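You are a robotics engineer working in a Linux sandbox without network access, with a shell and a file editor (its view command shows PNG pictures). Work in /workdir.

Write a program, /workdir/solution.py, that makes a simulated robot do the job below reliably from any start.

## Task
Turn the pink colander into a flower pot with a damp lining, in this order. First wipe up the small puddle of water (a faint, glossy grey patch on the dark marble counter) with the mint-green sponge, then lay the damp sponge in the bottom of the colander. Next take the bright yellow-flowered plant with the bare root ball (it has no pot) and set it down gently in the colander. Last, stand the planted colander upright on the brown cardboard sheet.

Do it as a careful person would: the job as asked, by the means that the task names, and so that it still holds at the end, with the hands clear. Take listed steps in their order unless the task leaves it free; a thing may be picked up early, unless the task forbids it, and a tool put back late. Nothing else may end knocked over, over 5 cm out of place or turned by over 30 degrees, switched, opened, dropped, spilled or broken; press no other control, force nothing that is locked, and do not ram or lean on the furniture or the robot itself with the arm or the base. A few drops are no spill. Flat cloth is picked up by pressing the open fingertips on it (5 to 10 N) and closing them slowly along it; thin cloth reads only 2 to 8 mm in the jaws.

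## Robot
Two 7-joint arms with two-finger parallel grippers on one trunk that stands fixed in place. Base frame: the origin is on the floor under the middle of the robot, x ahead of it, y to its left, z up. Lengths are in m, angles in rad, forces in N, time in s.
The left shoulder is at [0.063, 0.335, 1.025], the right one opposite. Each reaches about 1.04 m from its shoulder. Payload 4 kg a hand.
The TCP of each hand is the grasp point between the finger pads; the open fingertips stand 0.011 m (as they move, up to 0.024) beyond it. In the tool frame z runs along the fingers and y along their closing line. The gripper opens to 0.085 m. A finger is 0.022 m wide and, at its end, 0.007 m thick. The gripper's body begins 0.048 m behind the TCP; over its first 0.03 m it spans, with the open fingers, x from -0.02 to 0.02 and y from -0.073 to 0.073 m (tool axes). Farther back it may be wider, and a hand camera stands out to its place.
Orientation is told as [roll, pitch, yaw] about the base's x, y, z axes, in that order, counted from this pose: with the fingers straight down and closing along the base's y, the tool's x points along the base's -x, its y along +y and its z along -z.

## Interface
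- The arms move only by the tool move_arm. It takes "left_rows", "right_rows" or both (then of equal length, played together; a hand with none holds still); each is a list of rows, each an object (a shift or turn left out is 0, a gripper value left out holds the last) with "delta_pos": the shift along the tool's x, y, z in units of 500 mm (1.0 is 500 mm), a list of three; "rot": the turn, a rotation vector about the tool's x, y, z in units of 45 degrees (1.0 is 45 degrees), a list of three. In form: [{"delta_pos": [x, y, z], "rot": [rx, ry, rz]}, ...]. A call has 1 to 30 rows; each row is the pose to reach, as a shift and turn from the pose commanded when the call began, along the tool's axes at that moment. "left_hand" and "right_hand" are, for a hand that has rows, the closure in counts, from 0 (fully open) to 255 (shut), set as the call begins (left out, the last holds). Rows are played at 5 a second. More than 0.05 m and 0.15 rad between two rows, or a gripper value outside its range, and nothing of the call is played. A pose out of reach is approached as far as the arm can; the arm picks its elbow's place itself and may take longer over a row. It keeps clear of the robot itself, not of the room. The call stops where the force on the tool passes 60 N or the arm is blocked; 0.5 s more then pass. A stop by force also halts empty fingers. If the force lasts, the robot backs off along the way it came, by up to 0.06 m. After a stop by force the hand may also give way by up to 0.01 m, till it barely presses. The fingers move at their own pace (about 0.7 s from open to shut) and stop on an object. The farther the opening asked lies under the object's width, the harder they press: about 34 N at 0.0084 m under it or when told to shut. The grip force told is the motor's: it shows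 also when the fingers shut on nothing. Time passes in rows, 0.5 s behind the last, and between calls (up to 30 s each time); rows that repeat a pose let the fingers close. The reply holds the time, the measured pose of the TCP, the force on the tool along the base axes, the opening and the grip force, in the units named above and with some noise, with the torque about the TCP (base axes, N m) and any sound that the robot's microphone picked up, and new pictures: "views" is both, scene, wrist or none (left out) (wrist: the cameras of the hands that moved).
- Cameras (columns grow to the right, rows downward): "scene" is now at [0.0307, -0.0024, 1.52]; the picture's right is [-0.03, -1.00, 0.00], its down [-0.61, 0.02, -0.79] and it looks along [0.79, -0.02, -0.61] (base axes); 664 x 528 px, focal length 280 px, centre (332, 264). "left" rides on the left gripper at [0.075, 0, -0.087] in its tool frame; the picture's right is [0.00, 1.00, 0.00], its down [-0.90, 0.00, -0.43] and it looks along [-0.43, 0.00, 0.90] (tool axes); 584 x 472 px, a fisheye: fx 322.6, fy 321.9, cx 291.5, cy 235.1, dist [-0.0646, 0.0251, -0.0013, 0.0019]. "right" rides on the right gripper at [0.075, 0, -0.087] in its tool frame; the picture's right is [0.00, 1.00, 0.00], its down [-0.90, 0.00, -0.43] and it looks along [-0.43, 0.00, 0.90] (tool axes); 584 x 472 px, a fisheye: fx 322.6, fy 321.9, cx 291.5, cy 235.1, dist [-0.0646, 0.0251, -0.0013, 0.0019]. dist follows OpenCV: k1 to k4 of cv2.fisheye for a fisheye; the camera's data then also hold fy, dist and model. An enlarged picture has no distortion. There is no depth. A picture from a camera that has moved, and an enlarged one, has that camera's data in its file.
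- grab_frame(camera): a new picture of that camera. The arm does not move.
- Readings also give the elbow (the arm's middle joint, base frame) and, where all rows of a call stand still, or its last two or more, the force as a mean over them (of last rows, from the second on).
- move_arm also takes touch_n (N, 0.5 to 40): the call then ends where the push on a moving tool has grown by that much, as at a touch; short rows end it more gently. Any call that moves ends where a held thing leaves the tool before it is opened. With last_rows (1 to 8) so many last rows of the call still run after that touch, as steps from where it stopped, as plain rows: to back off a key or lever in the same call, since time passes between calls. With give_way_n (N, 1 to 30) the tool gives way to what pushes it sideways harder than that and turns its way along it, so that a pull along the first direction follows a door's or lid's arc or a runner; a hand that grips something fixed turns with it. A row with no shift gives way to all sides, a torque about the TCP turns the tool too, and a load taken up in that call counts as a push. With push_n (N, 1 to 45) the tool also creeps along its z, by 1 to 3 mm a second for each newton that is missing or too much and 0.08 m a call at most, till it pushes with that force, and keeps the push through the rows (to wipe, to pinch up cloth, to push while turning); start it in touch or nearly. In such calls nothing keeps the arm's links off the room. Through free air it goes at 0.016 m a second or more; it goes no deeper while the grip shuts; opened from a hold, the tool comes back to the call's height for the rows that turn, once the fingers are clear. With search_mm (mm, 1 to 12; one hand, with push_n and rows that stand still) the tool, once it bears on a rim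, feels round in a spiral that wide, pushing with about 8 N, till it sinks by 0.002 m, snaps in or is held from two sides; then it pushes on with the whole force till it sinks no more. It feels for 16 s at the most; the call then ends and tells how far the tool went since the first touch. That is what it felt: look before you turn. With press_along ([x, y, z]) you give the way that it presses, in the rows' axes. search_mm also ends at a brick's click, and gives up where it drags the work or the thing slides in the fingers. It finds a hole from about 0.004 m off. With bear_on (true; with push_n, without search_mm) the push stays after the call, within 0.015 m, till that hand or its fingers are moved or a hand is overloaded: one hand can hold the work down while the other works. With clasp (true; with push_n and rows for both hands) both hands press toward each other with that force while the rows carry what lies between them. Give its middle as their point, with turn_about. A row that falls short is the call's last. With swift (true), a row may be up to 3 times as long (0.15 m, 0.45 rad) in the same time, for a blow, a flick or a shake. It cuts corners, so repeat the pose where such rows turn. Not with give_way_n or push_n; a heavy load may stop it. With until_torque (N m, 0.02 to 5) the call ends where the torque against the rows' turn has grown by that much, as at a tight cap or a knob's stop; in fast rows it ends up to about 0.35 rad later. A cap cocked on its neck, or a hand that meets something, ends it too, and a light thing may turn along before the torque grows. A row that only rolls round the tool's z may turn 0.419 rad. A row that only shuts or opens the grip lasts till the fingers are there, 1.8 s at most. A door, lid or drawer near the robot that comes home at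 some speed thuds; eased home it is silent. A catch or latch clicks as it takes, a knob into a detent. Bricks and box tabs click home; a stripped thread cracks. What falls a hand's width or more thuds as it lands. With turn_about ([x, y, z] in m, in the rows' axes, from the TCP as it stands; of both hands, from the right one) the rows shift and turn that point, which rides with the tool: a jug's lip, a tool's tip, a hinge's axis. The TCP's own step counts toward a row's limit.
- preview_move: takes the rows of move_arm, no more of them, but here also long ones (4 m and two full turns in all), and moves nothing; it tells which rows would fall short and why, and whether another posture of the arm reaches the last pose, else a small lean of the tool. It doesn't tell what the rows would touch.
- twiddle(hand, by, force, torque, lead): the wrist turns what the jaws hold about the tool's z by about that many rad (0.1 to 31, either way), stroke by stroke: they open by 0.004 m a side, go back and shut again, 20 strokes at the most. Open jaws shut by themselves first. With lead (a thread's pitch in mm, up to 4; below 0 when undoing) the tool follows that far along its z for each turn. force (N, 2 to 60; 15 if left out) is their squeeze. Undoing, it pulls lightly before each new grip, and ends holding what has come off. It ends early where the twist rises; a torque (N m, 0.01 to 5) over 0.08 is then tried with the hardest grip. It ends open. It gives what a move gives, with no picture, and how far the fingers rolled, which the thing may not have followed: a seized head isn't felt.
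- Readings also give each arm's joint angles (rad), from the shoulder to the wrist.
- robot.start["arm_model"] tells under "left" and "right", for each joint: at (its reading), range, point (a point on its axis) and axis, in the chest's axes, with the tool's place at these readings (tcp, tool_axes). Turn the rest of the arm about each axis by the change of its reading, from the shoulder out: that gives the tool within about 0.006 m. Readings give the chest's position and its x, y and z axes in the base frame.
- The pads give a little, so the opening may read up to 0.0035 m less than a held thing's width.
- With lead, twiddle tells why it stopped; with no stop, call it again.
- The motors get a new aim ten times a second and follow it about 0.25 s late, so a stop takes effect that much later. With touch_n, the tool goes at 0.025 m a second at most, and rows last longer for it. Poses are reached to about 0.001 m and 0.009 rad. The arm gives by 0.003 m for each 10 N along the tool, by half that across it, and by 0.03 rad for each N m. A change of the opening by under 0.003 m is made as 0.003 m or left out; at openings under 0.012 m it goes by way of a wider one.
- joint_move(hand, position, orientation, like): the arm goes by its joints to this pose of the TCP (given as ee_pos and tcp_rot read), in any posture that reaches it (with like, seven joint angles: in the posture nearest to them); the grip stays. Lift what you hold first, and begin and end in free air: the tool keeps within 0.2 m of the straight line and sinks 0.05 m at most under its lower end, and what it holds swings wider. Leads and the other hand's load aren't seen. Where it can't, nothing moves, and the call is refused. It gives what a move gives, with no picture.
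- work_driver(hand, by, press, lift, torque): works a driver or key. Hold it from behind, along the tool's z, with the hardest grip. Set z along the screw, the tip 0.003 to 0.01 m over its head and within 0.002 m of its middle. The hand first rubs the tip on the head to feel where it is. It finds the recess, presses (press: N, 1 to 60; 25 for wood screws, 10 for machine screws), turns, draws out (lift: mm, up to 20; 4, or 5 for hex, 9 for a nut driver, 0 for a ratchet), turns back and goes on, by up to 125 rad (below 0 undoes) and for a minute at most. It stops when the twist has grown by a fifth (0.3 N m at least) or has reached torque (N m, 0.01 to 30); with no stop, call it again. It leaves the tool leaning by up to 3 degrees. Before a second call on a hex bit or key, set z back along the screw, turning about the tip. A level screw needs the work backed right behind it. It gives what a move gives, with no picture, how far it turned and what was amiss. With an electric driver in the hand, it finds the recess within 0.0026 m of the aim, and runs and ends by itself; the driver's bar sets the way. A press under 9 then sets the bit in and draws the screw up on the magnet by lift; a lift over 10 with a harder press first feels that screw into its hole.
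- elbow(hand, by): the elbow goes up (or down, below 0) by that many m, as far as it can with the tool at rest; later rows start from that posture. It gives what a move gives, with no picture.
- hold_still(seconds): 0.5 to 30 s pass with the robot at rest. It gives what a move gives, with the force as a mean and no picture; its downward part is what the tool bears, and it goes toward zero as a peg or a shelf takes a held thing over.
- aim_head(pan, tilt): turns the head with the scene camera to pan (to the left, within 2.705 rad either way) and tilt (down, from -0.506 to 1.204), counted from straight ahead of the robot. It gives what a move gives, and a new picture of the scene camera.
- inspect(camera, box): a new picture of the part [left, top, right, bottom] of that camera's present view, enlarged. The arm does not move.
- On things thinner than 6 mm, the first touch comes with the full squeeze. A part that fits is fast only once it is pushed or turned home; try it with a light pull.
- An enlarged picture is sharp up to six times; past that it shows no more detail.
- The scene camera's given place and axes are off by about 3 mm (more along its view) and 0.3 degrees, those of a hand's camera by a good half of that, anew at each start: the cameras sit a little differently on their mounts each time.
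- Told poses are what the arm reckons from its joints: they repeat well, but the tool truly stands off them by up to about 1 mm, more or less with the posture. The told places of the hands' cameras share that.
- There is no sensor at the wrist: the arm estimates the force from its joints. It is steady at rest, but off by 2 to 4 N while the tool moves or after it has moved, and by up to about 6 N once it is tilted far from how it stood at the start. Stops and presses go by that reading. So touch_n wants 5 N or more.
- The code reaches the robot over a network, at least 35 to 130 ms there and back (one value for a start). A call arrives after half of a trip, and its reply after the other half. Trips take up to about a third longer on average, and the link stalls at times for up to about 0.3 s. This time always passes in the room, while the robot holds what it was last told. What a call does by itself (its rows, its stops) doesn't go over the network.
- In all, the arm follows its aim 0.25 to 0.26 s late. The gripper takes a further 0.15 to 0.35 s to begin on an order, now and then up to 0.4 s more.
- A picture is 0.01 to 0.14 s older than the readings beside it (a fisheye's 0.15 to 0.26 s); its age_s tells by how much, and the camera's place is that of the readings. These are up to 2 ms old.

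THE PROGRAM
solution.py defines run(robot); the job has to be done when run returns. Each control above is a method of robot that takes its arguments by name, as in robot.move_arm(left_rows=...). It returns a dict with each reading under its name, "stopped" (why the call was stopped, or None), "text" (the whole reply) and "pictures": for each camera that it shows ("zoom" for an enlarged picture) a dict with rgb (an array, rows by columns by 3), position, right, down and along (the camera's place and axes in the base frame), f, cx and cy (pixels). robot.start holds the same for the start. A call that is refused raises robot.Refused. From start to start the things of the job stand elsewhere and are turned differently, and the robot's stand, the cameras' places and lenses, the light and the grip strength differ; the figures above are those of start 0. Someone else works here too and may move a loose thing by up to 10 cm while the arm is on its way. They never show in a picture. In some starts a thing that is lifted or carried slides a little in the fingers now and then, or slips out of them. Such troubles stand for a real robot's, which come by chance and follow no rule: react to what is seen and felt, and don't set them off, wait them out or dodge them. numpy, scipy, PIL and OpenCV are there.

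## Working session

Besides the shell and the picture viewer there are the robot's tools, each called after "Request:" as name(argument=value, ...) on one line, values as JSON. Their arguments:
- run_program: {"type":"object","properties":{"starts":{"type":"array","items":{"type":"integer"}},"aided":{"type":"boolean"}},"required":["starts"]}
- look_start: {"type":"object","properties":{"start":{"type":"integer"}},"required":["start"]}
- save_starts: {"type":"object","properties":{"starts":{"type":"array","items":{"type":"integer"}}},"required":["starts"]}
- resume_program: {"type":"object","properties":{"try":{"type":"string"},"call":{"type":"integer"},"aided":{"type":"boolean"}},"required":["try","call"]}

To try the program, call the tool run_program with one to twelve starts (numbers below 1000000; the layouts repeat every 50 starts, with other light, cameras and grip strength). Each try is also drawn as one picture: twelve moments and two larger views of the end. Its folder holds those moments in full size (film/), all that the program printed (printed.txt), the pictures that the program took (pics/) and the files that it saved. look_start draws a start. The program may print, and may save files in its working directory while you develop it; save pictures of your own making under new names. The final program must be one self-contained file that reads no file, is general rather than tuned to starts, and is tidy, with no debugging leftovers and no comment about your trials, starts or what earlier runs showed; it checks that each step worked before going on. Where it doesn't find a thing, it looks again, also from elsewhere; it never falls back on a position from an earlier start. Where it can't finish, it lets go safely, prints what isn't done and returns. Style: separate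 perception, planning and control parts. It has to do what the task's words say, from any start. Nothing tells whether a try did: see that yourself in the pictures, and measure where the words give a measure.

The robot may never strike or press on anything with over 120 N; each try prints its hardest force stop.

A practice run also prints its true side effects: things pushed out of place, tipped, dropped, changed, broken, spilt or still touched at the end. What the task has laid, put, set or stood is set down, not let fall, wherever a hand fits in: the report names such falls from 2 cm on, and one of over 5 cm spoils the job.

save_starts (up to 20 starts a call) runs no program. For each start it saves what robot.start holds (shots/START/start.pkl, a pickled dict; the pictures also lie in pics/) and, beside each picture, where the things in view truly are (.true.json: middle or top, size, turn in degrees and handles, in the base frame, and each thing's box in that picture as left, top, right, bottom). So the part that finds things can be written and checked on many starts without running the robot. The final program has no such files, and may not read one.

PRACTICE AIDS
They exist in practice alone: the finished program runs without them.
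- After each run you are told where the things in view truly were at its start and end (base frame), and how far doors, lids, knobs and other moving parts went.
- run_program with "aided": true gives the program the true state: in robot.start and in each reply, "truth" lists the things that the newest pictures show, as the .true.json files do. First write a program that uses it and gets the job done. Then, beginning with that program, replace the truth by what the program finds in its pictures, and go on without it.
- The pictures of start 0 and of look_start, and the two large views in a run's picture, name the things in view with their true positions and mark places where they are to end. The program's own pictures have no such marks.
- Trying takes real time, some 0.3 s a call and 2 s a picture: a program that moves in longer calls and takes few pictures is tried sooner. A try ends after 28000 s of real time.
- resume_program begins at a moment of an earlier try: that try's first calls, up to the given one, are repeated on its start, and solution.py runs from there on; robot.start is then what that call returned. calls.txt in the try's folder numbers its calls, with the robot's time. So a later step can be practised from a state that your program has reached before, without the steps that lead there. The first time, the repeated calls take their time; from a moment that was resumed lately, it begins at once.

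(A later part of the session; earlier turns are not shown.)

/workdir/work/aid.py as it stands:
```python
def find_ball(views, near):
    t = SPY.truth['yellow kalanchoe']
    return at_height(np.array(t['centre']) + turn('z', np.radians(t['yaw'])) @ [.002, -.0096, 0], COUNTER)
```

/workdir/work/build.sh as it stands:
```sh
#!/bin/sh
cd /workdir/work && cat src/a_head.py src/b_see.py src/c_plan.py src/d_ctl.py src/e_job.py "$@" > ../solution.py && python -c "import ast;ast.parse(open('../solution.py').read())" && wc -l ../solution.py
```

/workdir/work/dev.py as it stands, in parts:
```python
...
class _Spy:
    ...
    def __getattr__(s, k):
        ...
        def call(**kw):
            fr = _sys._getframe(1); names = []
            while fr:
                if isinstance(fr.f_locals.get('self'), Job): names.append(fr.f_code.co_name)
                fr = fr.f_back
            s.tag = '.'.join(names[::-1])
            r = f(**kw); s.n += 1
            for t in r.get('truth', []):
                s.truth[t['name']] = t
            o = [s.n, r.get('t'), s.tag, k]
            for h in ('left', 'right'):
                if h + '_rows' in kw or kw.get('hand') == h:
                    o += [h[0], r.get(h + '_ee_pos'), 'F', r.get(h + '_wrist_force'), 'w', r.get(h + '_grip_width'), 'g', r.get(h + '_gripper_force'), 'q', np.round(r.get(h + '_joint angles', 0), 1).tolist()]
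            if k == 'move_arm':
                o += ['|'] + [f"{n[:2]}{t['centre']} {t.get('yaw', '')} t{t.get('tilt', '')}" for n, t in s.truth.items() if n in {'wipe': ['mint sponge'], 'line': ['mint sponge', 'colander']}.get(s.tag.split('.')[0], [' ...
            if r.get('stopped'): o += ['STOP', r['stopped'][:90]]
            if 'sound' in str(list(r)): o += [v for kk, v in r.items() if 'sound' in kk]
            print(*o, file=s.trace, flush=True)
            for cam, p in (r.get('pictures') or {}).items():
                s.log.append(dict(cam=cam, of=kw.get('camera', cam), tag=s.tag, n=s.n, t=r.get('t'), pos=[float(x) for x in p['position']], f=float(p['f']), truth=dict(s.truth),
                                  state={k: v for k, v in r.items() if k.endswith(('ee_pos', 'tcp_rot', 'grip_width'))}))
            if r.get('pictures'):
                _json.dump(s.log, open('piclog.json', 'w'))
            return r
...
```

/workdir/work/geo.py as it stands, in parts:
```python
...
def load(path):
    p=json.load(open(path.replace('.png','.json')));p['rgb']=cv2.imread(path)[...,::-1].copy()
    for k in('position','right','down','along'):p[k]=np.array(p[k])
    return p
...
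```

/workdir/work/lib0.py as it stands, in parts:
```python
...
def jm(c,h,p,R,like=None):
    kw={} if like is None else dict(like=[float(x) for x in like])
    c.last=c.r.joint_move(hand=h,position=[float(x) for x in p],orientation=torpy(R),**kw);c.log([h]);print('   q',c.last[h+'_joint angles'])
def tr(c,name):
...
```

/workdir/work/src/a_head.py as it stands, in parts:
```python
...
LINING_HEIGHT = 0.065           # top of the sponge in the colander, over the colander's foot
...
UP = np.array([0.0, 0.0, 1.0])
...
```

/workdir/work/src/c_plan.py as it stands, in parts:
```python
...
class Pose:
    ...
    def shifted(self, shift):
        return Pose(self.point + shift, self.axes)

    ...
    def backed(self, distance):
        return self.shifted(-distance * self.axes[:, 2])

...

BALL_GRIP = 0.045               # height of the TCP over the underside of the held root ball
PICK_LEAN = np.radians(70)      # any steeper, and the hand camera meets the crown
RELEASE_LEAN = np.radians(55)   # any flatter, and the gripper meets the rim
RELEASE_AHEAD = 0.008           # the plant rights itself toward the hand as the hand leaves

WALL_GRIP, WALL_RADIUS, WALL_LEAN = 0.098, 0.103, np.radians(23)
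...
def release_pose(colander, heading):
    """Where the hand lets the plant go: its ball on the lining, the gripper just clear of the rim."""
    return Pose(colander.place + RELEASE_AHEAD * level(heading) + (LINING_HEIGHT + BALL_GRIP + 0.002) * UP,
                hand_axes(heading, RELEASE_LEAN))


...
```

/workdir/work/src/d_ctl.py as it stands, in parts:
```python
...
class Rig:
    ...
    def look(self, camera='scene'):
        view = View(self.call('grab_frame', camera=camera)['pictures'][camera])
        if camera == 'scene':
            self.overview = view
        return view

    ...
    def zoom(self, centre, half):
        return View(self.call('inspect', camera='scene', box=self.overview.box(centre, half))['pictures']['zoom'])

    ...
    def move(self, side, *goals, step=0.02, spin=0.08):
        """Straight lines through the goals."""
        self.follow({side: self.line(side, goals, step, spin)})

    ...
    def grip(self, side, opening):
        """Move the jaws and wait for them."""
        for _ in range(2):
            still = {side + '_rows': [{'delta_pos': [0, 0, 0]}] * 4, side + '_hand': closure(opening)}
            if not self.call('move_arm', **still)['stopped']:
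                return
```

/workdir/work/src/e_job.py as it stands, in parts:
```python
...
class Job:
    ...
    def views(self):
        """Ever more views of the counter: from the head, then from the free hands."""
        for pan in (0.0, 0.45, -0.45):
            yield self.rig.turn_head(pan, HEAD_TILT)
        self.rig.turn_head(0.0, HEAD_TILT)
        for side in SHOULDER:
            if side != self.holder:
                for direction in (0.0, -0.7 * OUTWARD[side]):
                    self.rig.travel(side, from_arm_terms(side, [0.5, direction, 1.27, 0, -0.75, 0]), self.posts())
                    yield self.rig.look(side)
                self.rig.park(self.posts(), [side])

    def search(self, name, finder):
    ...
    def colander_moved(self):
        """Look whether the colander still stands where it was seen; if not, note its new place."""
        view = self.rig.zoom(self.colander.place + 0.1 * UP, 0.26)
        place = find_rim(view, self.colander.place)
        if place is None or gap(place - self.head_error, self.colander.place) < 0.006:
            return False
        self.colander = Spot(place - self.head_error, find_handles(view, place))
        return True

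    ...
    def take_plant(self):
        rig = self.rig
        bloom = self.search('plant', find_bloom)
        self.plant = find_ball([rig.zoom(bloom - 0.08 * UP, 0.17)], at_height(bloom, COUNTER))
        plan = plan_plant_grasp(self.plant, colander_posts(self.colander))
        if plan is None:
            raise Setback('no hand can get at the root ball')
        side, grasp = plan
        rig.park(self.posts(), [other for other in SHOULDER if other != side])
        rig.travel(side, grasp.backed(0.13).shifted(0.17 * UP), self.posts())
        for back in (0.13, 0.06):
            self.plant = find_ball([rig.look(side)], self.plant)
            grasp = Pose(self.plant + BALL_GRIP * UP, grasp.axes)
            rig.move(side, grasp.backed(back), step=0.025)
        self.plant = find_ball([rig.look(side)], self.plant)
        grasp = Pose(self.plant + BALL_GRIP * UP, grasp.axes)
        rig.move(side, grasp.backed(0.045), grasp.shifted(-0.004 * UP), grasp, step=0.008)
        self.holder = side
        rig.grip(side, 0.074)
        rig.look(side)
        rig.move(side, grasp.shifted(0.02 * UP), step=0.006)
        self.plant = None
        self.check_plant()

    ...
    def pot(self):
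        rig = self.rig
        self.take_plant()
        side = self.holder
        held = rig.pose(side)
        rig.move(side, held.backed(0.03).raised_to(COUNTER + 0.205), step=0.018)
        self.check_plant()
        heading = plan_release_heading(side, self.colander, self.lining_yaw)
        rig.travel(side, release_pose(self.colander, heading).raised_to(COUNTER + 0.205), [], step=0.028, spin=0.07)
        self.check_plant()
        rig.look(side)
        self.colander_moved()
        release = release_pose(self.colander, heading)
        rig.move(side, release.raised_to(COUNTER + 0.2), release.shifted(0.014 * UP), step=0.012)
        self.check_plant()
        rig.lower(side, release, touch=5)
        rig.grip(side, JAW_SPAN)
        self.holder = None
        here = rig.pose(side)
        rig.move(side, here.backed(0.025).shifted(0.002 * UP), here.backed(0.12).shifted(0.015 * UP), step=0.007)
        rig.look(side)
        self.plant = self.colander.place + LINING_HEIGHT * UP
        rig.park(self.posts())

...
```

```bash
cd /workdir; for r in runs/015_start10 runs/016_start10 runs/018_start10; do echo "=== $r"; grep -v '^ *\(el\|\[\)' $r/printed.txt | cut -c1-190 | tail -22; done; cat work/geo.py; python - <<'E'
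import json
L=json.load(open('/workdir/runs/020_start1/piclog.json'))
print(L[-1]['truth']['yellow kalanchoe'],L[-1]['truth']['colander'],L[-1]['truth']['mint sponge'])
E
```

```text
=== runs/015_start10
pre 84.2 [0.514, 0.3633, 0.9827] F [-0.8, -1.3, -0.4] w 0.085 g 0.0  [0.572, 0.413, 1.023] 158.0 0 | [0.478, 0.005, 0.976] 77.0 0 | [0.478, 0.005, 0.963] |
in 86.8 [0.5732, 0.4225, 0.9517] F [0.2, -1.2, -0.1] w 0.085 g 0.0  [0.572, 0.413, 1.023] 158.0 0 | [0.478, 0.005, 0.976] 77.0 0 | [0.478, 0.005, 0.963] |
shut 88.6 [0.573, 0.4223, 0.9519] F [0.3, -1.3, 0.2] w 0.0803 g 39.7  [0.572, 0.413, 1.023] 158.0 0 | [0.478, 0.005, 0.976] 77.0 0 | [0.478, 0.005, 0.963] |
up 90.0 [0.5743, 0.4229, 0.9814] F [1.3, -0.2, -3.4] w 0.0803 g 40.5  [0.574, 0.414, 1.052] 159.0 0 | [0.478, 0.005, 0.976] 77.0 0 | [0.478, 0.005, 0.963] |
high 92.8 [0.5733, 0.4219, 1.1215] F [-1.7, -0.5, -0.5] w 0.0796 g 36.2  [0.587, 0.428, 1.194] 163.0 15 | [0.478, 0.005, 0.976] 77.0 0 | [0.478, 0.005, 0.963] |
over 96.2 [0.4826, 0.0136, 1.1212] F [0.5, -1.7, -1.6] w 0.0796 g 35.7  [0.495, 0.026, 1.193] 178.0 17 | [0.478, 0.005, 0.976] 77.0 0 | [0.478, 0.005, 0.963] |
low 98.5 [0.4821, 0.0142, 1.0452] F [1.4, 0.9, -1.4] w 0.0776 g 37.7  [0.498, 0.031, 1.121] 179.0 19 | [0.478, 0.005, 0.976] 77.0 0 | [0.478, 0.005, 0.963] |
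z 100.3 [0.4828, 0.0144, 1.0346] F [0.5, 0.8, -0.8] w 0.0776 g 36.8  [0.498, 0.031, 1.111] 179.0 19 | [0.478, 0.005, 0.976] 77.0 0 | [0.478, 0.005, 0.963] |
z 101.9 [0.4819, 0.014, 1.0299] F [-0.4, 0.8, -1.1] w 0.0776 g 37.5  [0.497, 0.03, 1.106] 179.0 18 | [0.478, 0.005, 0.976] 77.0 0 | [0.478, 0.005, 0.963] |
z 103.3 [0.4823, 0.014, 1.026] F [0.3, -0.6, -1.1] w 0.0776 g 36.8  [0.497, 0.03, 1.103] 179.0 18 | [0.478, 0.005, 0.976] 77.0 0 | [0.478, 0.005, 0.963] |
z 104.9 [0.4822, 0.014, 1.0223] F [0.4, -0.2, -1.8] w 0.0776 g 37.2  [0.498, 0.03, 1.099] 179.0 19 | [0.478, 0.005, 0.976] 77.0 0 | [0.478, 0.005, 0.963] |
z 106.5 [0.4823, 0.0144, 1.0183] F [0.2, 1.5, -1.7] w 0.0776 g 36.9  [0.498, 0.03, 1.095] 179.0 19 | [0.478, 0.005, 0.976] 77.0 0 | [0.478, 0.005, 0.963] |
open 108.3 [0.4823, 0.0143, 1.0184] F [-0.6, 0.4, 0.4] w 0.085 g 0.1  [0.51, 0.043, 1.079] 179.0 27 | [0.478, 0.005, 0.976] 77.0 0 | [0.477, 0.004, 0.959] |
out 110.4 [0.465, -0.0224, 1.0478] F [0.6, 2.0, 0.2] w 0.085 g 0.1  [0.511, 0.042, 1.079] 179.0 27 | [0.478, 0.005, 0.976] 77.0 0 | [0.477, 0.004, 0.959] |
out 113.4 [0.442, -0.073, 1.09] F [-0.7, 0.6, 1.2] w 0.085 g 0.0  [0.511, 0.042, 1.079] 179.0 27 | [0.478, 0.005, 0.976] 77.0 0 | [0.477, 0.004, 0.959] |
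=== runs/016_start10
pre 118.8 [0.3327, -0.0486, 1.1186] F [-1.6, -1.0, 1.7] w 0.0417 g 0.1  [0.478, 0.005, 0.976] 77.0 0 | [0.512, 0.042, 1.079] 179.0 27 |
     T [0.08, -0.32, 0.04] None q [-0.517, 0.232, -1.751, 1.717, 0.559, 1.248, 0.59]
in 122.3 [0.3756, -0.032, 1.0067] F [0.1, 0.2, 1.2] w 0.0417 g 0.1  [0.478, 0.005, 0.976] 77.0 0 | [0.512, 0.042, 1.079] 179.0 27 |
     T [-0.07, -0.1, 0.06] [-0.08, 0.02, 0.67] q [-0.101, 0.37, -1.285, 1.909, 0.773, 0.963, 0.398]
shut 125.0 [0.3769, -0.0316, 1.0082] F [1.8, -1.5, 3.2] w 0.0043 g 42.3  [0.473, 0.005, 0.977] 78.0 1 | [0.507, 0.041, 1.08] 180.0 26 |
     T [0.17, 0.03, -0.08] [1.32, -0.85, 2.81] q [-0.103, 0.374, -1.286, 1.899, 0.766, 0.972, 0.405]
up 126.6 [0.3744, -0.0328, 1.0103] F [-1.3, -1.6, -5.7] w 0.0043 g 42.4  [0.47, 0.004, 0.977] 78.0 1 | [0.504, 0.042, 1.08] -180.0 27 |
     T [0.19, 0.37, 0.03] [-0.72, -0.67, -5.31] q [-0.093, 0.375, -1.286, 1.887, 0.757, 0.998, 0.415]
up 128.2 [0.375, -0.0323, 1.0195] F [0.1, -0.6, -6.6] w 0.0043 g 42.1  [0.472, 0.004, 0.99] 78.0 2 | [0.503, 0.041, 1.093] -180.0 26 |
     T [-0.22, 0.77, 0.02] [-0.9, -0.04, -7.0] q [-0.117, 0.344, -1.304, 1.892, 0.752, 0.984, 0.419]
up 130.0 [0.3756, -0.0323, 1.0282] F [-1.6, -0.2, -6.8] w 0.0043 g 42.8  [0.472, 0.005, 0.997] 79.0 1 | [0.503, 0.043, 1.1] -179.0 26 |
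     T [-0.34, 0.58, 0.03] [-1.64, -0.2, -6.89] q [-0.138, 0.342, -1.325, 1.868, 0.73, 1.009, 0.457]
up 131.8 [0.3755, -0.0329, 1.038] F [-0.8, -0.3, -6.1] w 0.0043 g 42.0  [0.472, 0.004, 1.007] 78.0 1 | [0.504, 0.041, 1.11] -180.0 26 |
     T [-0.4, 0.59, 0.21] [-0.81, -0.02, -6.35] q [-0.166, 0.332, -1.347, 1.843, 0.702, 1.028, 0.482]
up 133.8 [0.3761, -0.0325, 1.0533] F [-1.1, -0.7, -7.5] w 0.0043 g 42.7  [0.472, 0.004, 1.021] 78.0 1 | [0.505, 0.042, 1.123] -180.0 27 |
     T [-0.23, 0.61, -0.07] [-1.08, -0.37, -7.54] q [-0.171, 0.328, -1.361, 1.792, 0.674, 1.086, 0.518]
hold 135.7 [0.3761, -0.0325, 1.0533] F [-1.0, -0.6, -7.6] w 0.0043 g 42.2  [0.472, 0.004, 1.021] 78.0 1 | [0.505, 0.042, 1.123] -180.0 27 |
     T [-0.24, 0.63, -0.07] [-1.04, -0.63, -7.52] q [-0.171, 0.328, -1.361, 1.792, 0.674, 1.086, 0.518]
=== runs/018_start10
z 99.9 [0.4824, 0.0084, 1.0359] F [-0.8, -0.2, -1.6] w 0.0819 g 43.8  [0.492, 0.01, 1.101] 159.0 13 | [0.478, 0.005, 0.976] 77.0 0 | [0.478, 0.005, 0.963] |
z 101.3 [0.4817, 0.0097, 1.0318] F [0.4, -0.8, -1.3] w 0.0819 g 44.0  [0.492, 0.011, 1.097] 158.0 13 | [0.478, 0.005, 0.976] 77.0 0 | [0.478, 0.005, 0.963] |
z 102.8 [0.4827, 0.0097, 1.0292] F [-0.4, 0.8, -2.9] w 0.0819 g 43.3  [0.492, 0.01, 1.094] 158.0 13 | [0.478, 0.005, 0.976] 77.0 0 | [0.478, 0.005, 0.963] |
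z 104.2 [0.4826, 0.0088, 1.0258] F [0.0, 0.0, -2.4] w 0.0819 g 44.1  [0.492, 0.01, 1.091] 159.0 14 | [0.478, 0.005, 0.976] 77.0 0 | [0.478, 0.005, 0.961] |
z 105.6 [0.4822, 0.0095, 1.0242] F [0.7, -1.2, 2.6] w 0.0819 g 43.9  [0.492, 0.011, 1.089] 158.0 14 | [0.478, 0.005, 0.976] 77.0 0 | [0.477, 0.005, 0.96] |
z 107.2 [0.4823, 0.0096, 1.0225] F [0.3, -1.3, 7.7] w 0.0819 g 43.6  [0.492, 0.012, 1.087] 158.0 14 | [0.478, 0.005, 0.976] 77.0 0 | [0.477, 0.005, 0.959] |
open 110.0 [0.4821, 0.0098, 1.0226] F [0.3, -0.2, 0.0] w 0.085 g 0.0  [0.492, 0.013, 1.086] 159.0 16 | [0.478, 0.005, 0.976] 77.0 0 | [0.477, 0.004, 0.957] |
out 111.0 [0.4757, 0.004, 1.0243] F [0.9, 2.6, 4.5] w 0.085 g 0.1  [0.483, 0.005, 1.091] 162.0 12 | [0.474, 0.002, 0.981] 78.0 4 | [0.474, 0.002, 0.962] |
       None [-0.47, 0.27, -0.13]
out 112.2 [0.471, -0.0034, 1.0285] F [0.1, 2.1, 2.5] w 0.085 g 0.1  [0.482, -0.001, 1.085] 163.0 15 | [0.467, -0.006, 0.976] 78.0 0 | [0.466, -0.007, 0.957] |
       None [-0.13, 0.06, -0.24]
out 113.4 [0.4641, -0.0098, 1.0361] F [-0.6, 1.1, -0.8] w 0.085 g 0.1  [0.481, -0.002, 1.085] 162.0 15 | [0.467, -0.006, 0.976] 78.0 0 | [0.466, -0.007, 0.957] |
       None [0.02, -0.22, -0.26]
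out 115.0 [0.4526, -0.0204, 1.0466] F [-0.9, 0.0, 0.1] w 0.085 g 0.1  [0.478, -0.003, 1.085] 163.0 13 | [0.467, -0.006, 0.976] 78.0 0 | [0.466, -0.007, 0.957] |
       None [-0.02, -0.32, -0.13]
out 117.8 [0.4108, -0.0612, 1.0863] F [-0.5, 0.3, -1.2] w 0.085 g 0.2  [0.464, -0.023, 1.081] 163.0 1 | [0.467, -0.006, 0.976] 78.0 0 | [0.467, -0.007, 0.957] |
import pickle,json,numpy as np,cv2
def proj(p,X):
    X=np.asarray(X,float)-np.asarray(p['position'])
    x=X@np.asarray(p['right']);y=X@np.asarray(p['down']);z=X@np.asarray(p['along'])
    if p.get('model')=='fisheye':
        r=np.hypot(x,y)+1e-12;th=np.arctan2(r,z);k=p['dist']
        td=th*(1+k[0]*th**2+k[1]*th**4+k[2]*th**6+k[3]*th**8)
        return np.stack([p['f']*td*x/r+p['cx'],p['fy']*td*y/r+p['cy']],-1)
    return np.stack([p['f']*x/z+p['cx'],p.get('fy',p['f'])*y/z+p['cy']],-1)
def ortho(p,x0,x1,y0,y1,z,res):
    xs=np.arange(x1,x0,-res);ys=np.arange(y1,y0,-res)
    X,Y=np.meshgrid(xs,ys,indexing='ij')
    uv=proj(p,np.stack([X,Y,np.full_like(X,z)],-1)).astype(np.float32)
    return cv2.remap(p['rgb'],uv[...,0],uv[...,1],cv2.INTER_CUBIC)
def load(path):
    p=json.load(open(path.replace('.png','.json')));p['rgb']=cv2.imread(path)[...,::-1].copy()
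    for k in('position','right','down','along'):p[k]=np.array(p[k])
    return p
def truth(s):
    T={}
    for c in ['scene','left','right']:
        for t in json.load(open(f'/workdir/shots/{s}/pics/000_{c}.true.json'))['things']: T[t['name']]=t
    return T
def ray(p,u,v):
    d=p['along']+np.multiply.outer((np.asarray(u)-p['cx'])/p['f'],p['right'])+np.multiply.outer((np.asarray(v)-p['cy'])/p['f'],p['down'])
    return d/np.linalg.norm(d,axis=-1,keepdims=True)
def tri(L):
    A=np.zeros((3,3));b=np.zeros(3)
    for p,u,v in L:
        d=ray(p,u,v);M=np.eye(3)-np.outer(d,d);A+=M;b+=M@p['position']
    return np.linalg.solve(A,b)
def side(p,c,half,z0,z1,res,gain=1):
    d=np.array(c[:2])-p['position'][:2];d/=np.linalg.norm(d);r=np.array([d[1],-d[0],0])
    S,Z=np.meshgrid(np.arange(-half,half,res),np.arange(z1,z0,-res))
    X=np.array([c[0],c[1],0])+S[...,None]*r+Z[...,None]*np.array([0,0,1])
    uv=proj(p,X).astype(np.float32);im=cv2.remap(p['rgb'],uv[...,0],uv[...,1],cv2.INTER_CUBIC)
    im=(255*(im/255.)**(1/gain)).astype(np.uint8);o=im.copy()
    for k in np.arange(-.2,.2,.02):
        x=int(round((k+half)/res));cv2.line(o,(x,0),(x,2000),(0,255,255),1);cv2.putText(im,'%d'%round(k*1000),(x-10,12),0,.4,(255,0,0))
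    for k in np.arange(.91,1.2,.02):
        y=int(round((z1-k)/res));cv2.line(o,(0,y),(2000,y),(0,255,255),1);cv2.putText(im,'%d'%round(k*1000-910),(0,y),0,.4,(255,0,0))
    return cv2.addWeighted(im,.8,o,.2,0)
{'name': 'yellow kalanchoe', 'centre': [0.21, -0.789, 1.236], 'size': [0.104, 0.141, 0.225], 'yaw': -161.0, 'tilt': 97, 'foot_top_z': [1.15, 1.323]} {'name': 'colander', 'centre': [0.913, 0.088, 0.98], 'size': [0.288, 0.241, 0.132], 'yaw': -145.0, 'tilt': 0, 'foot_top_z': [0.913, 1.046], 'handles': [[0.813, -0.005, 1.037], [1.013, 0.181, 1.037]]} {'name': 'mint sponge', 'centre': [0.913, 0.084, 0.966], 'corners': [[0.876, 0.04, 0.967], [0.94, 0.033, 0.97], [0.95, 0.129, 0.964], [0.886, 0.136, 0.964]], 'top_z': 0.98}
```

```bash
cd /workdir/work && python - <<'E'
import re
p='src/c_plan.py';s=open(p).read()
s=s.replace("""BALL_GRIP = 0.045               # height of the TCP over the underside of the held root ball
PICK_LEAN = np.radians(70)      # any steeper, and the hand camera meets the crown
RELEASE_LEAN = np.radians(55)   # any flatter, and the gripper meets the rim
RELEASE_AHEAD = 0.008           # the plant rights itself toward the hand as the hand leaves
""","""BALL_GRIP = 0.036               # height of the TCP over the underside of the held root ball
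PICK_LEAN = np.radians(71)      # any steeper, and the hand camera meets the crown
RELEASE_LEAN = np.radians(53)   # any flatter, and the gripper meets the rim
RELEASE_AHEAD = 0.015           # the plant rights itself toward the hand as the hand leaves
RELEASE_HEIGHT = 0.102          # any higher, and the wide top of the ball sticks in the open jaws
""")
s=s.replace("(LINING_HEIGHT + BALL_GRIP + 0.002) * UP","RELEASE_HEIGHT * UP")
open(p,'w').write(s)
p='src/e_job.py';s=open(p).read()
s=s.replace("rig.move(side, grasp.backed(0.045), grasp.shifted(-0.004 * UP), grasp, step=0.008)","rig.move(side, grasp.backed(0.045).shifted(-0.004 * UP), grasp, step=0.008)")
s=s.replace("rig.grip(side, 0.074)","rig.grip(side, 0.073)")
s=s.replace("""        rig.look(side)
        self.colander_moved()
        release""","""        rig.zoom(self.colander.place + 0.1 * UP, 0.26)
        release""")
s=s.replace("""        rig.move(side, here.backed(0.025).shifted(0.002 * UP), here.backed(0.12).shifted(0.015 * UP), step=0.007)
        rig.look(side)
""","""        rig.move(side, here.backed(0.025).shifted(0.001 * UP), here.backed(0.065).shifted(0.006 * UP), step=0.006)
        rig.look(side)
        rig.move(side, here.backed(0.13).shifted(0.015 * UP), step=0.012)
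        rig.look(side)
""")
open(p,'w').write(s)
E
./build.sh dev.py aid.py
```

```text
1043 ../solution.py
```

Request:
run_program(starts=[0,1,2,3,4,5,6,7], aided=true)

```text
start 0: the program ran to its end; ended at 65 s after 43 calls; force stops 0; side effects: none; picture: runs/021_start0/film.png
truly, at the start (base frame, m): mint sponge middle [0.55, -0.42, 0.922]; colander middle [0.539, -0.148, 0.976], turned -82.0 degrees; yellow kalanchoe middle [0.723, 0.355, 1.023], turned -126.0 degrees; spray card top [0.908, 0.007, 0.913], turned 177.0 degrees
truly, at the end (base frame, m): mint sponge middle [0.538, -0.148, 0.963]; colander middle [0.539, -0.148, 0.976], turned -82.0 degrees; yellow kalanchoe middle [0.723, 0.355, 1.023], turned -126.0 degrees; spray card top [0.908, 0.007, 0.913], turned 177.0 degrees; scrap cardboard sheet middle [0.908, 0.007, 0.912], turned 177.0 degrees
pot: the right hand fell short of [0.609 0.296 1.158]
END min[0.538, -0.148, 0.963] tNone col[0.539, -0.148, 0.976] t0 yel[0.723, 0.355, 1.023] t0

start 1: the program ran to its end; ended at 146 s after 82 calls; force stops 0; side effects: none; picture: runs/021_start1/film.png
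truly, at the start (base frame, m): mint sponge middle [0.55, -0.37, 0.922]; colander middle [0.555, -0.087, 0.976], turned -172.0 degrees; yellow kalanchoe middle [0.505, 0.403, 1.023], turned -51.0 degrees; spray card top [0.921, 0.084, 0.913], turned -86.0 degrees
truly, at the end (base frame, m): mint sponge middle [0.915, 0.089, 0.96]; colander middle [0.915, 0.089, 0.98], turned -145.0 degrees; yellow kalanchoe middle [0.919, 0.105, 1.084], turned -15.0 degrees; spray card top [0.921, 0.084, 0.913], turned -86.0 degrees; rain boot middle [0.28, -0.95, 1.096], turned -70.0 degrees; lid middle [0.51, -0.8, 1.087], turned 90.0 degrees; spray paint can middle [0.51, -0.8, 0.998], turned 90.0 degrees
END min[0.915, 0.089, 0.96] tNone col[0.915, 0.089, 0.98] t0 yel[0.919, 0.105, 1.084] t1

start 2: the program ran to its end; ended at 143 s after 82 calls; force stops 0; side effects: none; picture: runs/021_start2/film.png
truly, at the start (base frame, m): mint sponge middle [0.5, -0.37, 0.922]; colander middle [0.442, -0.058, 0.976], turned -89.0 degrees; yellow kalanchoe middle [0.506, 0.363, 1.023], turned 27.0 degrees; spray card top [0.848, 0.17, 0.913], turned 84.0 degrees
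truly, at the end (base frame, m): mint sponge middle [0.849, 0.171, 0.961]; colander middle [0.849, 0.172, 0.98], turned -92.0 degrees; yellow kalanchoe middle [0.833, 0.184, 1.083], turned 60.0 degrees; spray card top [0.848, 0.17, 0.913], turned 84.0 degrees; rain boot middle [0.23, -0.95, 1.096], turned -70.0 degrees; lid middle [0.46, -0.8, 1.087], turned 90.0 degrees; spray paint can middle [0.46, -0.8, 0.998], turned 90.0 degrees; cream kalanchoe middle [0.501, 0.698, 1.032], turned 90.0 degrees; orange mini rose middle [0.503, 0.818, 1.043], turned 90.0 degrees; nursery pot middle [0.514, 0.696, 0.958], turned 90.0 degrees
END min[0.849, 0.171, 0.961] tNone col[0.849, 0.172, 0.98] t0 yel[0.833, 0.184, 1.083] t3

start 3: the program ran to its end; ended at 84 s after 54 calls; force stops 0; side effects: none; picture: runs/021_start3/film.png
truly, at the start (base frame, m): mint sponge middle [0.5, -0.32, 0.922]; colander middle [0.469, -0.054, 0.976], turned -88.0 degrees; yellow kalanchoe middle [0.429, 0.388, 1.023], turned -101.0 degrees; spray card top [0.825, 0.074, 0.913], turned 9.0 degrees
truly, at the end (base frame, m): mint sponge middle [0.469, -0.052, 0.963]; colander middle [0.469, -0.054, 0.976], turned -88.0 degrees; yellow kalanchoe middle [0.616, 0.364, 0.957], turned -83.0 degrees; spray card top [0.825, 0.074, 0.913], turned 9.0 degrees; scrap cardboard sheet middle [0.825, 0.074, 0.912], turned 9.0 degrees; cream kalanchoe middle [0.501, 0.748, 1.032], turned 90.0 degrees; nursery pot middle [0.514, 0.746, 0.958], turned 90.0 degrees; orange mini rose middle [0.503, 0.868, 1.043], turned 90.0 degrees
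pot: stopped in row 11 (right hand): the held thing left the tool; the commanded pose is now the measured one
END min[0.469, -0.052, 0.963] tNone col[0.469, -0.054, 0.976] t0 yel[0.618, 0.364, 0.956] t83

start 4: the program ran to its end; ended at 65 s after 43 calls; force stops 0; side effects: none; picture: runs/021_start4/film.png
truly, at the start (base frame, m): mint sponge middle [0.55, -0.37, 0.922]; colander middle [0.507, 0.029, 0.976], turned -81.0 degrees; yellow kalanchoe middle [0.482, 0.351, 1.023], turned -26.0 degrees; spray card top [0.89, 0.2, 0.913], turned 173.0 degrees
truly, at the end (base frame, m): mint sponge middle [0.508, 0.03, 0.963]; colander middle [0.507, 0.029, 0.976], turned -81.0 degrees; yellow kalanchoe middle [0.482, 0.351, 1.023], turned -26.0 degrees; spray card top [0.89, 0.2, 0.913], turned 173.0 degrees
pot: the right hand fell short of [0.374 0.278 1.158]
END min[0.508, 0.03, 0.963] tNone col[0.507, 0.029, 0.976] t0 yel[0.482, 0.351, 1.023] t0

start 5: the program ran to its end; ended at 140 s after 82 calls; force stops 0; side effects: none; picture: runs/021_start5/film.png
truly, at the start (base frame, m): mint sponge middle [0.55, -0.42, 0.922]; colander middle [0.557, -0.184, 0.976], turned -3.0 degrees; yellow kalanchoe middle [0.595, 0.334, 1.023], turned 147.0 degrees; spray card top [0.87, -0.038, 0.913], turned 90.0 degrees
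truly, at the end (base frame, m): mint sponge middle [0.881, -0.031, 0.961]; colander middle [0.881, -0.032, 0.98], turned -42.0 degrees; yellow kalanchoe middle [0.867, -0.041, 1.083], turned 116.0 degrees; spray card top [0.87, -0.038, 0.913], turned 90.0 degrees; rain boot middle [0.28, -1.0, 1.096], turned -70.0 degrees; lid middle [0.51, -0.85, 1.087], turned 90.0 degrees; spray paint can middle [0.51, -0.85, 0.998], turned 90.0 degrees
END min[0.881, -0.031, 0.961] tNone col[0.881, -0.032, 0.98] t0 yel[0.867, -0.041, 1.083] t4

start 6: the program ran to its end; ended at 150 s after 82 calls; force stops 0; side effects: none; picture: runs/021_start6/film.png
truly, at the start (base frame, m): mint sponge middle [0.55, -0.37, 0.922]; colander middle [0.534, -0.009, 0.976], turned 72.0 degrees; yellow kalanchoe middle [0.491, 0.309, 1.023], turned 142.0 degrees; spray card top [0.887, 0.015, 0.913], turned 94.0 degrees
truly, at the end (base frame, m): mint sponge middle [0.885, 0.02, 0.961]; colander middle [0.885, 0.018, 0.98], turned 73.0 degrees; yellow kalanchoe middle [0.839, -0.061, 1.053], turned 137.0 degrees; spray card top [0.887, 0.015, 0.913], turned 94.0 degrees; rain boot middle [0.28, -0.95, 1.096], turned -70.0 degrees; lid middle [0.51, -0.8, 1.087], turned 90.0 degrees; spray paint can middle [0.51, -0.8, 0.998], turned 90.0 degrees
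END min[0.885, 0.02, 0.961] tNone col[0.885, 0.018, 0.98] t0 yel[0.839, -0.061, 1.053] t48

start 7: the program ran to its end; ended at 102 s after 63 calls; force stops 0; side effects: none; picture: runs/021_start7/film.png
truly, at the start (base frame, m): mint sponge middle [0.5, -0.42, 0.922]; colander middle [0.466, -0.1, 0.976], turned 79.0 degrees; yellow kalanchoe middle [0.419, 0.289, 1.023], turned 53.0 degrees; spray card top [0.851, 0.051, 0.913], turned 75.0 degrees
truly, at the end (base frame, m): mint sponge middle [0.464, -0.102, 0.957]; colander middle [0.466, -0.1, 0.976], turned 78.0 degrees; yellow kalanchoe middle [0.452, -0.093, 1.08], turned 76.0 degrees; spray card top [0.851, 0.051, 0.913], turned 75.0 degrees; lid middle [0.46, -0.85, 1.087], turned 90.0 degrees; rain boot middle [0.23, -1.0, 1.096], turned -70.0 degrees; spray paint can middle [0.46, -0.85, 0.998], turned 90.0 degrees; cream kalanchoe middle [0.501, 0.648, 1.032], turned 90.0 degrees; orange mini rose middle [0.503, 0.768, 1.043], turned 90.0 degrees; nursery pot middle [0.514, 0.757, 0.958], turned 90.0 degrees; leopard print shoe middle [0.51, -0.71, 0.931], turned 65.0 degrees
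pot: the right hand fell short of [ 0.193 -0.734  1.26 ]
END min[0.464, -0.102, 0.957] tNone col[0.466, -0.1, 0.976] t0 yel[0.452, -0.093, 1.08] t1
```

```bash
cd /workdir; cat > work/tr.py <<'E'
import sys,glob,re
# tr.py run start from to
d=glob.glob(f'/workdir/runs/{sys.argv[1]}_start{sys.argv[2]}')[0]
a=int(sys.argv[3]);b=int(sys.argv[4]) if len(sys.argv)>4 else 999
for l in open(d+'/trace.txt'):
    n=int(l.split()[0])
    if a<=n<=b and ('move_arm' in l or 'joint_move' in l or 'elbow' in l):
        l=l.replace('move_arm ','').replace(', ',' ').replace('0.','.').replace('.0 ',' ')
        l=re.sub(r'stopped in row (\d+) \(\w+ hand\):',r'r\1',l)
        print(l.strip()[:250])
E
for a in "0 40" "3 41" "4 40" "6 48 70" "7 58"; do echo "== $a"; python work/tr.py 021 $a; done
```

```text
== 0 40
42 64.8 pot.take_plant r [.5813 -.0586 1.1247] F [.2 1 -1.0] w .0852 g .1 q [3.1 -.8 1.7 1.1 1 1.6 -.2] | co[.539 -.148 .976] -82 t0 ye[.723 .355 1.023] -126 t0
== 3 41
42 67.3 pot.take_plant r [.3332 .3004 1.157] F [.6 2.2 -.4] w .0852 g .1 q [1.5 .4 .1 1.7 1.7 .5 -2.0] | co[.469 -.054 .976] -88 t0 ye[.429 .388 1.023] -101 t0
44 69.8 pot.take_plant r [.3354 .2999 .9879] F [.1 1.5 1.3] w .0852 g  q [1.4 .7  1.9 2.3 .8 -2.7] | co[.469 -.054 .976] -88 t0 ye[.429 .388 1.023] -101 t0
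46 71.1 pot.take_plant r [.3798 .3468 .9662] F [-.8 .3 -1.4] w .0852 g  q [1.4 .8 .1 1.7 2.4 .7 -2.7] | co[.469 -.054 .976] -88 t0 ye[.429 .388 1.023] -101 t0
48 74 pot.take_plant r [.4194 .3878 .9465] F [.4 1.7 -.7] w .0852 g  q [1.3 .9 .1 1.5 2.4 .6 -2.7] | co[.469 -.054 .976] -88 t0 ye[.433 .387 1.023] -107 t0
49 76.3 pot.take_plant r [.4194 .388 .9464] F [1 1.8 -1.0] w .0787 g 2.8 q [1.3 .9 .1 1.5 2.4 .6 -2.7] | co[.469 -.054 .976] -88 t0 ye[.436 .386 1.023] -108 t0
51 78.3 pot.take_plant r [.4185 .3878 .9662] F [1.1 2.7 -4.2] w .0787 g 2.8 q [1.3 .9 .1 1.5 2.3 .6 -2.7] | co[.469 -.054 .976] -88 t0 ye[.435 .385 1.042] -108 t1
52 81.1 pot r [.3993 .3681 1.1138] F [1 2.2 -5.5] w .0787 g 19.8 q [1.5 .6 .3 1.5 1.9 .4 -2.2] | co[.469 -.054 .976] -88 t0 ye[.416 .366 1.19] -108 t1
53 84 pot r [.4806 .1405 1.1163] F [.5 1.6 -1.0] w .0737 g  q [1.2 .2 .4 1.9 1.9 -.1 -1.9] | co[.469 -.054 .976] -88 t0 ye[.614 .367 .958] -93 t82 STOP r11 the held thing left the tool; the commanded pose is now th
== 4 40
42 65 pot.take_plant r [.5056 .0286 1.1634] F [.2 -2.6 -.8] w .0851 g .1 q [.7 .8  .3 - 2.1 .3] | co[.507 .029 .976] -81 t0 ye[.482 .351 1.023] -26 t0
== 6 48 70
48 77.8 pot.take_plant r [.4947 .3169 .9464] F [-.5 .4 -3.5] w .0851 g  q [1.5 .9 .6 1.7 -.3 -.5 -.3] | co[.534 -.009 .976] 72 t0 ye[.491 .309 1.023] 142 t0
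49 79.8 pot.take_plant r [.4948 .3176 .9465] F [-.7 -.2 -4.0] w .0783 g 18.4 q [1.5 .9 .6 1.7 -.3 -.5 -.3] | co[.534 -.009 .976] 72 t0 ye[.49 .312 1.023] 143 t0
51 81.9 pot.take_plant r [.4954 .3177 .9659] F [-.3 -.1 -7.6] w .0783 g 17.7 q [1.5 .9 .6 1.7 -.3 -.5 -.3] | co[.534 -.009 .976] 72 t0 ye[.49 .312 1.042] 143 t0
52 84.9 pot r [.4741 .2981 1.1149] F [.4 -.2 -7.1] w .0783 g 18.4 q [1.6 .6 .8 1.7 -.3 -.2 -.2] | co[.534 -.009 .976] 72 t0 ye[.469 .292 1.192] 143 t0
53 88.4 pot r [.5384 .0039 1.1163] F [-1 1.6 -5.9] w .0783 g 17.9 q [-.5 .4 -1.1 1.8 -.2 .3 .6] | co[.534 -.009 .976] 72 t0 ye[.549 .016 1.193] 155 t18
55 91.3 pot r [.5403 .0027 1.0258] F [-.6 -.4 -4.8] w .0783 g 18.5 q [-.4 .5 -1 2 -.1  .6] | co[.534 -.009 .976] 72 t0 ye[.553 .015 1.102] 154 t18
56 93.1 pot r [.5393 .0033 1.0119] F [-1.3 -1.5 -3.3] w .0783 g 17.6 q [-.3 .6 -1 2 -.1 - .7] | co[.534 -.009 .976] 72 t0 ye[.551 .015 1.088] 155 t18
57 94.9 pot r [.5394 .0033 1.0118] F [-1.5 -1.3 -3.6] w .0851 g  q [-.3 .6 -1 2 -.1 - .7] | co[.534 -.009 .976] 72 t0 ye[.55 .014 1.087] 155 t18
58 98.9 pot r [.51 -.0396 1.0574] F [-1.3 -.2 -3.2] w .0851 g .1 q [-.7 .5 -1.3 2 -.1 .1 .7] | co[.534 -.009 .976] 72 t0 ye[.55 .014 1.087] 155 t18
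60 101.3 pot r [.4799 -.0816 1.1039] F [-.9 .1 -2.6] w .0851 g  q [-1.1 .4 -1.6 2 -.1 .3 .7] | co[.534 -.009 .976] 72 t0 ye[.55 .014 1.087] 155 t18
62 107.6 pot r [.1939 -.7353 1.2572] F [1 .8 -1.2] w .0851 g  q [-2.4 .1 -1.3 1.2 .2 1.5 -.2] | co[.534 -.009 .976] 72 t0 ye[.55 .014 1.087] 155 t18
66 116.3 stand l [.3922 .0458 1.1182] F [2.4 1.1 -.1] w .0851 g .1 q [.6  -.3 1.7 .2 1.1 1.0] | co[.534 -.009 .976] 72 t0 ye[.55 .014 1.087] 155 t18
67 118.3 stand l [.3924 .046 1.1183] F [2.4 1 .1] w .0452 g  q [.6  -.3 1.7 .2 1.1 1.0] | co[.534 -.009 .976] 72 t0 ye[.55 .014 1.087] 155 t18
69 122.1 stand l [.4362 .0281 1.0079] F [.9 .5 1.9] w .0452 g .1 q [.6 .2 -.2 1.8 .3 .8 .9] | co[.534 -.009 .976] 72 t0 ye[.55 .014 1.087] 155 t18
== 7 58
58 93.6 pot r [.4441 -.133 1.0571] F [-.7 -1.2 -2.2] w .0851 g  q [-.9 .1 -.8 2.2 1.9 -.8 -1.2] | co[.466 -.1 .976] 78 t0 ye[.452 -.093 1.08] 76 t1
60 95.8 pot r [.417 -.1782 1.1055] F [-.3 -.7 -3.5] w .0851 g .2 q [-1 -.1 -.7 2.2 2 -1.1 -1.3] | co[.466 -.1 .976] 78 t0 ye[.452 -.093 1.08] 76 t1
62 101.8 pot r [.2145 -.7244 1.2559] F [.3 -.2 .7] w .0851 g .1 q [-3.1 -.2 -1.5 1.3 2.8 -1.5 -2.8] | co[.466 -.1 .976] 78 t0 ye[.452 -.093 1.08] 76 t1
```

```bash
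cd /workdir; python work/tr.py 021 6 69 | cut -c1-200; python - <<'E'
import json
for s in (6,1,2,5,7):
  L=json.load(open(f'/workdir/runs/021_start{s}/piclog.json'));print(s)
  last=None
  for e in L:
    if e['tag'].startswith(('pot','stand')):
        t=e['truth']['mint sponge'];k=(t['centre'],t['corners'])
        if k!=last: print(' ',e['n'],e['tag'],e['cam'],t['centre'],[c[2] for c in t['corners']],t['top_z'],e['truth']['yellow kalanchoe']['tilt'],t['corners'][0][:2],t['corners'][1][:2])
        last=k
E
ls runs/021_start6/pics | grep png | tail -16 | tr '\n' ' '
```

```text
69 122.1 stand l [.4362 .0281 1.0079] F [.9 .5 1.9] w .0452 g .1 q [.6 .2 -.2 1.8 .3 .8 .9] | co[.534 -.009 .976] 72 t0 ye[.55 .014 1.087] 155 t18
71 124.4 stand l [.4353 .0283 1.0083] F [-.7 -2.1 2.1] w .0046 g 29.2 q [.6 .2 -.3 1.8 .3 .8 1.0] | co[.532 -.008 .977] 72 t1 ye[.482 -.084 1.052] 137 t47
72 126.5 stand l [.4352 .0293 1.0249] F [-.4 .1 -6.4] w .0046 g 29 q [.6 .2 -.3 1.8 .3 .8 1.0] | co[.533 -.007 .997] 73 t3 ye[.482 -.084 1.07] 136 t49
74 133.7 stand l [.7868 .0527 1.0281] F [-.9 .1 -6.0] w .0046 g 28.8 q [.3 1 -.2 .4 .2 1.3 1.5] | co[.884 .016 .999] 72 t2 ye[.834 -.061 1.072] 136 t48
76 136 stand l [.7865 .0543 1.011] F [-.2 .5 -4.2] w .0046 g 28.7 q [.3 1 -.2 .5 .2 1.3 1.5] | co[.884 .018 .982] 73 t2 ye[.834 -.059 1.055] 136 t48
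77 138.8 stand l [.7862 .0534 1.0094] F [.6 .4 1.3] w .0399 g .1 q [.3 1 -.2 .5 .2 1.3 1.5] | co[.885 .018 .98] 73 t0 ye[.839 -.061 1.053] 137 t48
78 141.2 stand l [.7573 .0652 1.0828] F [ 1.3 1.1] w .0399 g  q [.3 .9 -.2 .5 .2 1.4 1.5] | co[.885 .018 .98] 73 t0 ye[.839 -.061 1.053] 137 t48
79 147.8 stand l [.2227 .7376 1.2528] F [1.2 .8 1.1] w .0399 g .1 q [-.8  .5 1.2 - 1.5 .1] | co[.885 .018 .98] 73 t0 ye[.839 -.061 1.053] 137 t48
80 148.9 stand l [.1926 .7341 1.2606] F [1.4 .6 1.0] w .0399 g .1 q [-.8  .5 1.2 - 1.5 .0] | co[.885 .018 .98] 73 t0 ye[.839 -.061 1.053] 137 t48
6
  40 pot.take_plant.search.views scene [0.532, -0.009, 0.963] [0.963, 0.965, 0.961, 0.962] 0.976 0 [0.477, -0.029] [0.529, -0.067]
  59 pot right [0.531, -0.01, 0.959] [0.963, 0.965, 0.953, 0.954] 0.975 18 [0.477, -0.029] [0.529, -0.067]
  73 stand left [0.534, -0.005, 0.979] [0.973, 0.976, 0.984, 0.983] 0.995 49 [0.479, -0.026] [0.53, -0.064]
  75 stand left [0.884, 0.018, 0.98] [0.976, 0.977, 0.985, 0.985] 0.996 48 [0.83, -0.002] [0.88, -0.04]
  81 stand.locate_colander.search.views scene [0.885, 0.02, 0.961] [0.958, 0.957, 0.964, 0.966] 0.977 48 [0.83, -0.001] [0.881, -0.038]
1
  40 pot.take_plant.search.views scene [0.556, -0.087, 0.963] [0.962, 0.965, 0.963, 0.962] 0.975 0 [0.502, -0.109] [0.556, -0.145]
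  59 pot right [0.555, -0.088, 0.957] [0.961, 0.964, 0.954, 0.954] 0.973 19 [0.502, -0.109] [0.556, -0.145]
  73 stand left [0.555, -0.089, 0.977] [0.981, 0.976, 0.976, 0.974] 0.993 2 [0.502, -0.11] [0.554, -0.146]
  75 stand left [0.914, 0.086, 0.978] [0.982, 0.976, 0.976, 0.975] 0.994 2 [0.876, 0.043] [0.939, 0.035]
  81 stand.locate_colander.search.views scene [0.915, 0.089, 0.96] [0.957, 0.958, 0.958, 0.958] 0.975 1 [0.878, 0.045] [0.941, 0.037]
2
  40 pot.take_plant.search.views scene [0.442, -0.058, 0.963] [0.962, 0.965, 0.962, 0.962] 0.975 0 [0.391, -0.085] [0.448, -0.116]
  59 pot right [0.442, -0.059, 0.957] [0.961, 0.955, 0.954, 0.954] 0.973 3 [0.391, -0.085] [0.447, -0.116]
  73 stand left [0.438, -0.062, 0.97] [0.969, 0.967, 0.966, 0.968] 0.986 1 [0.387, -0.086] [0.441, -0.119]
  76 stand left [0.847, 0.171, 0.971] [0.97, 0.967, 0.966, 0.968] 0.987 2 [0.795, 0.148] [0.848, 0.114]
  81 stand.locate_colander.search.views scene [0.849, 0.171, 0.961] [0.965, 0.958, 0.958, 0.957] 0.976 3 [0.797, 0.148] [0.851, 0.114]
5
  40 pot.take_plant.search.views scene [0.557, -0.183, 0.963] [0.962, 0.964, 0.962, 0.962] 0.975 0 [0.502, -0.204] [0.555, -0.241]
  59 pot right [0.556, -0.184, 0.958] [0.962, 0.964, 0.954, 0.954] 0.973 18 [0.502, -0.204] [0.555, -0.241]
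  73 stand right [0.558, -0.184, 0.978] [0.973, 0.972, 0.977, 0.977] 0.995 6 [0.504, -0.203] [0.554, -0.242]
  75 stand right [0.88, -0.031, 0.98] [0.976, 0.975, 0.979, 0.98] 0.997 6 [0.826, -0.012] [0.842, -0.074]
  81 stand.locate_colander.search.views scene [0.881, -0.031, 0.961] [0.958, 0.957, 0.958, 0.958] 0.975 4 [0.826, -0.013] [0.843, -0.074]
7
  40 pot.take_plant.search.views scene [0.464, -0.101, 0.963] [0.963, 0.966, 0.961, 0.961] 0.976 0 [0.411, -0.124] [0.465, -0.159]
  59 pot right [0.464, -0.102, 0.957] [0.955, 0.955, 0.953, 0.953] 0.973 1 [0.411, -0.125] [0.464, -0.159]
051_right.png 054_right.png 056_right.png 060_right.png 065_zoom.png 072_right.png 074_right.png 077_scene.png 078_zoom.png 079_scene.png 083_left.png 085_left.png 089_left.png 092_left.png 100_scene.png 101_zoom.png 
```

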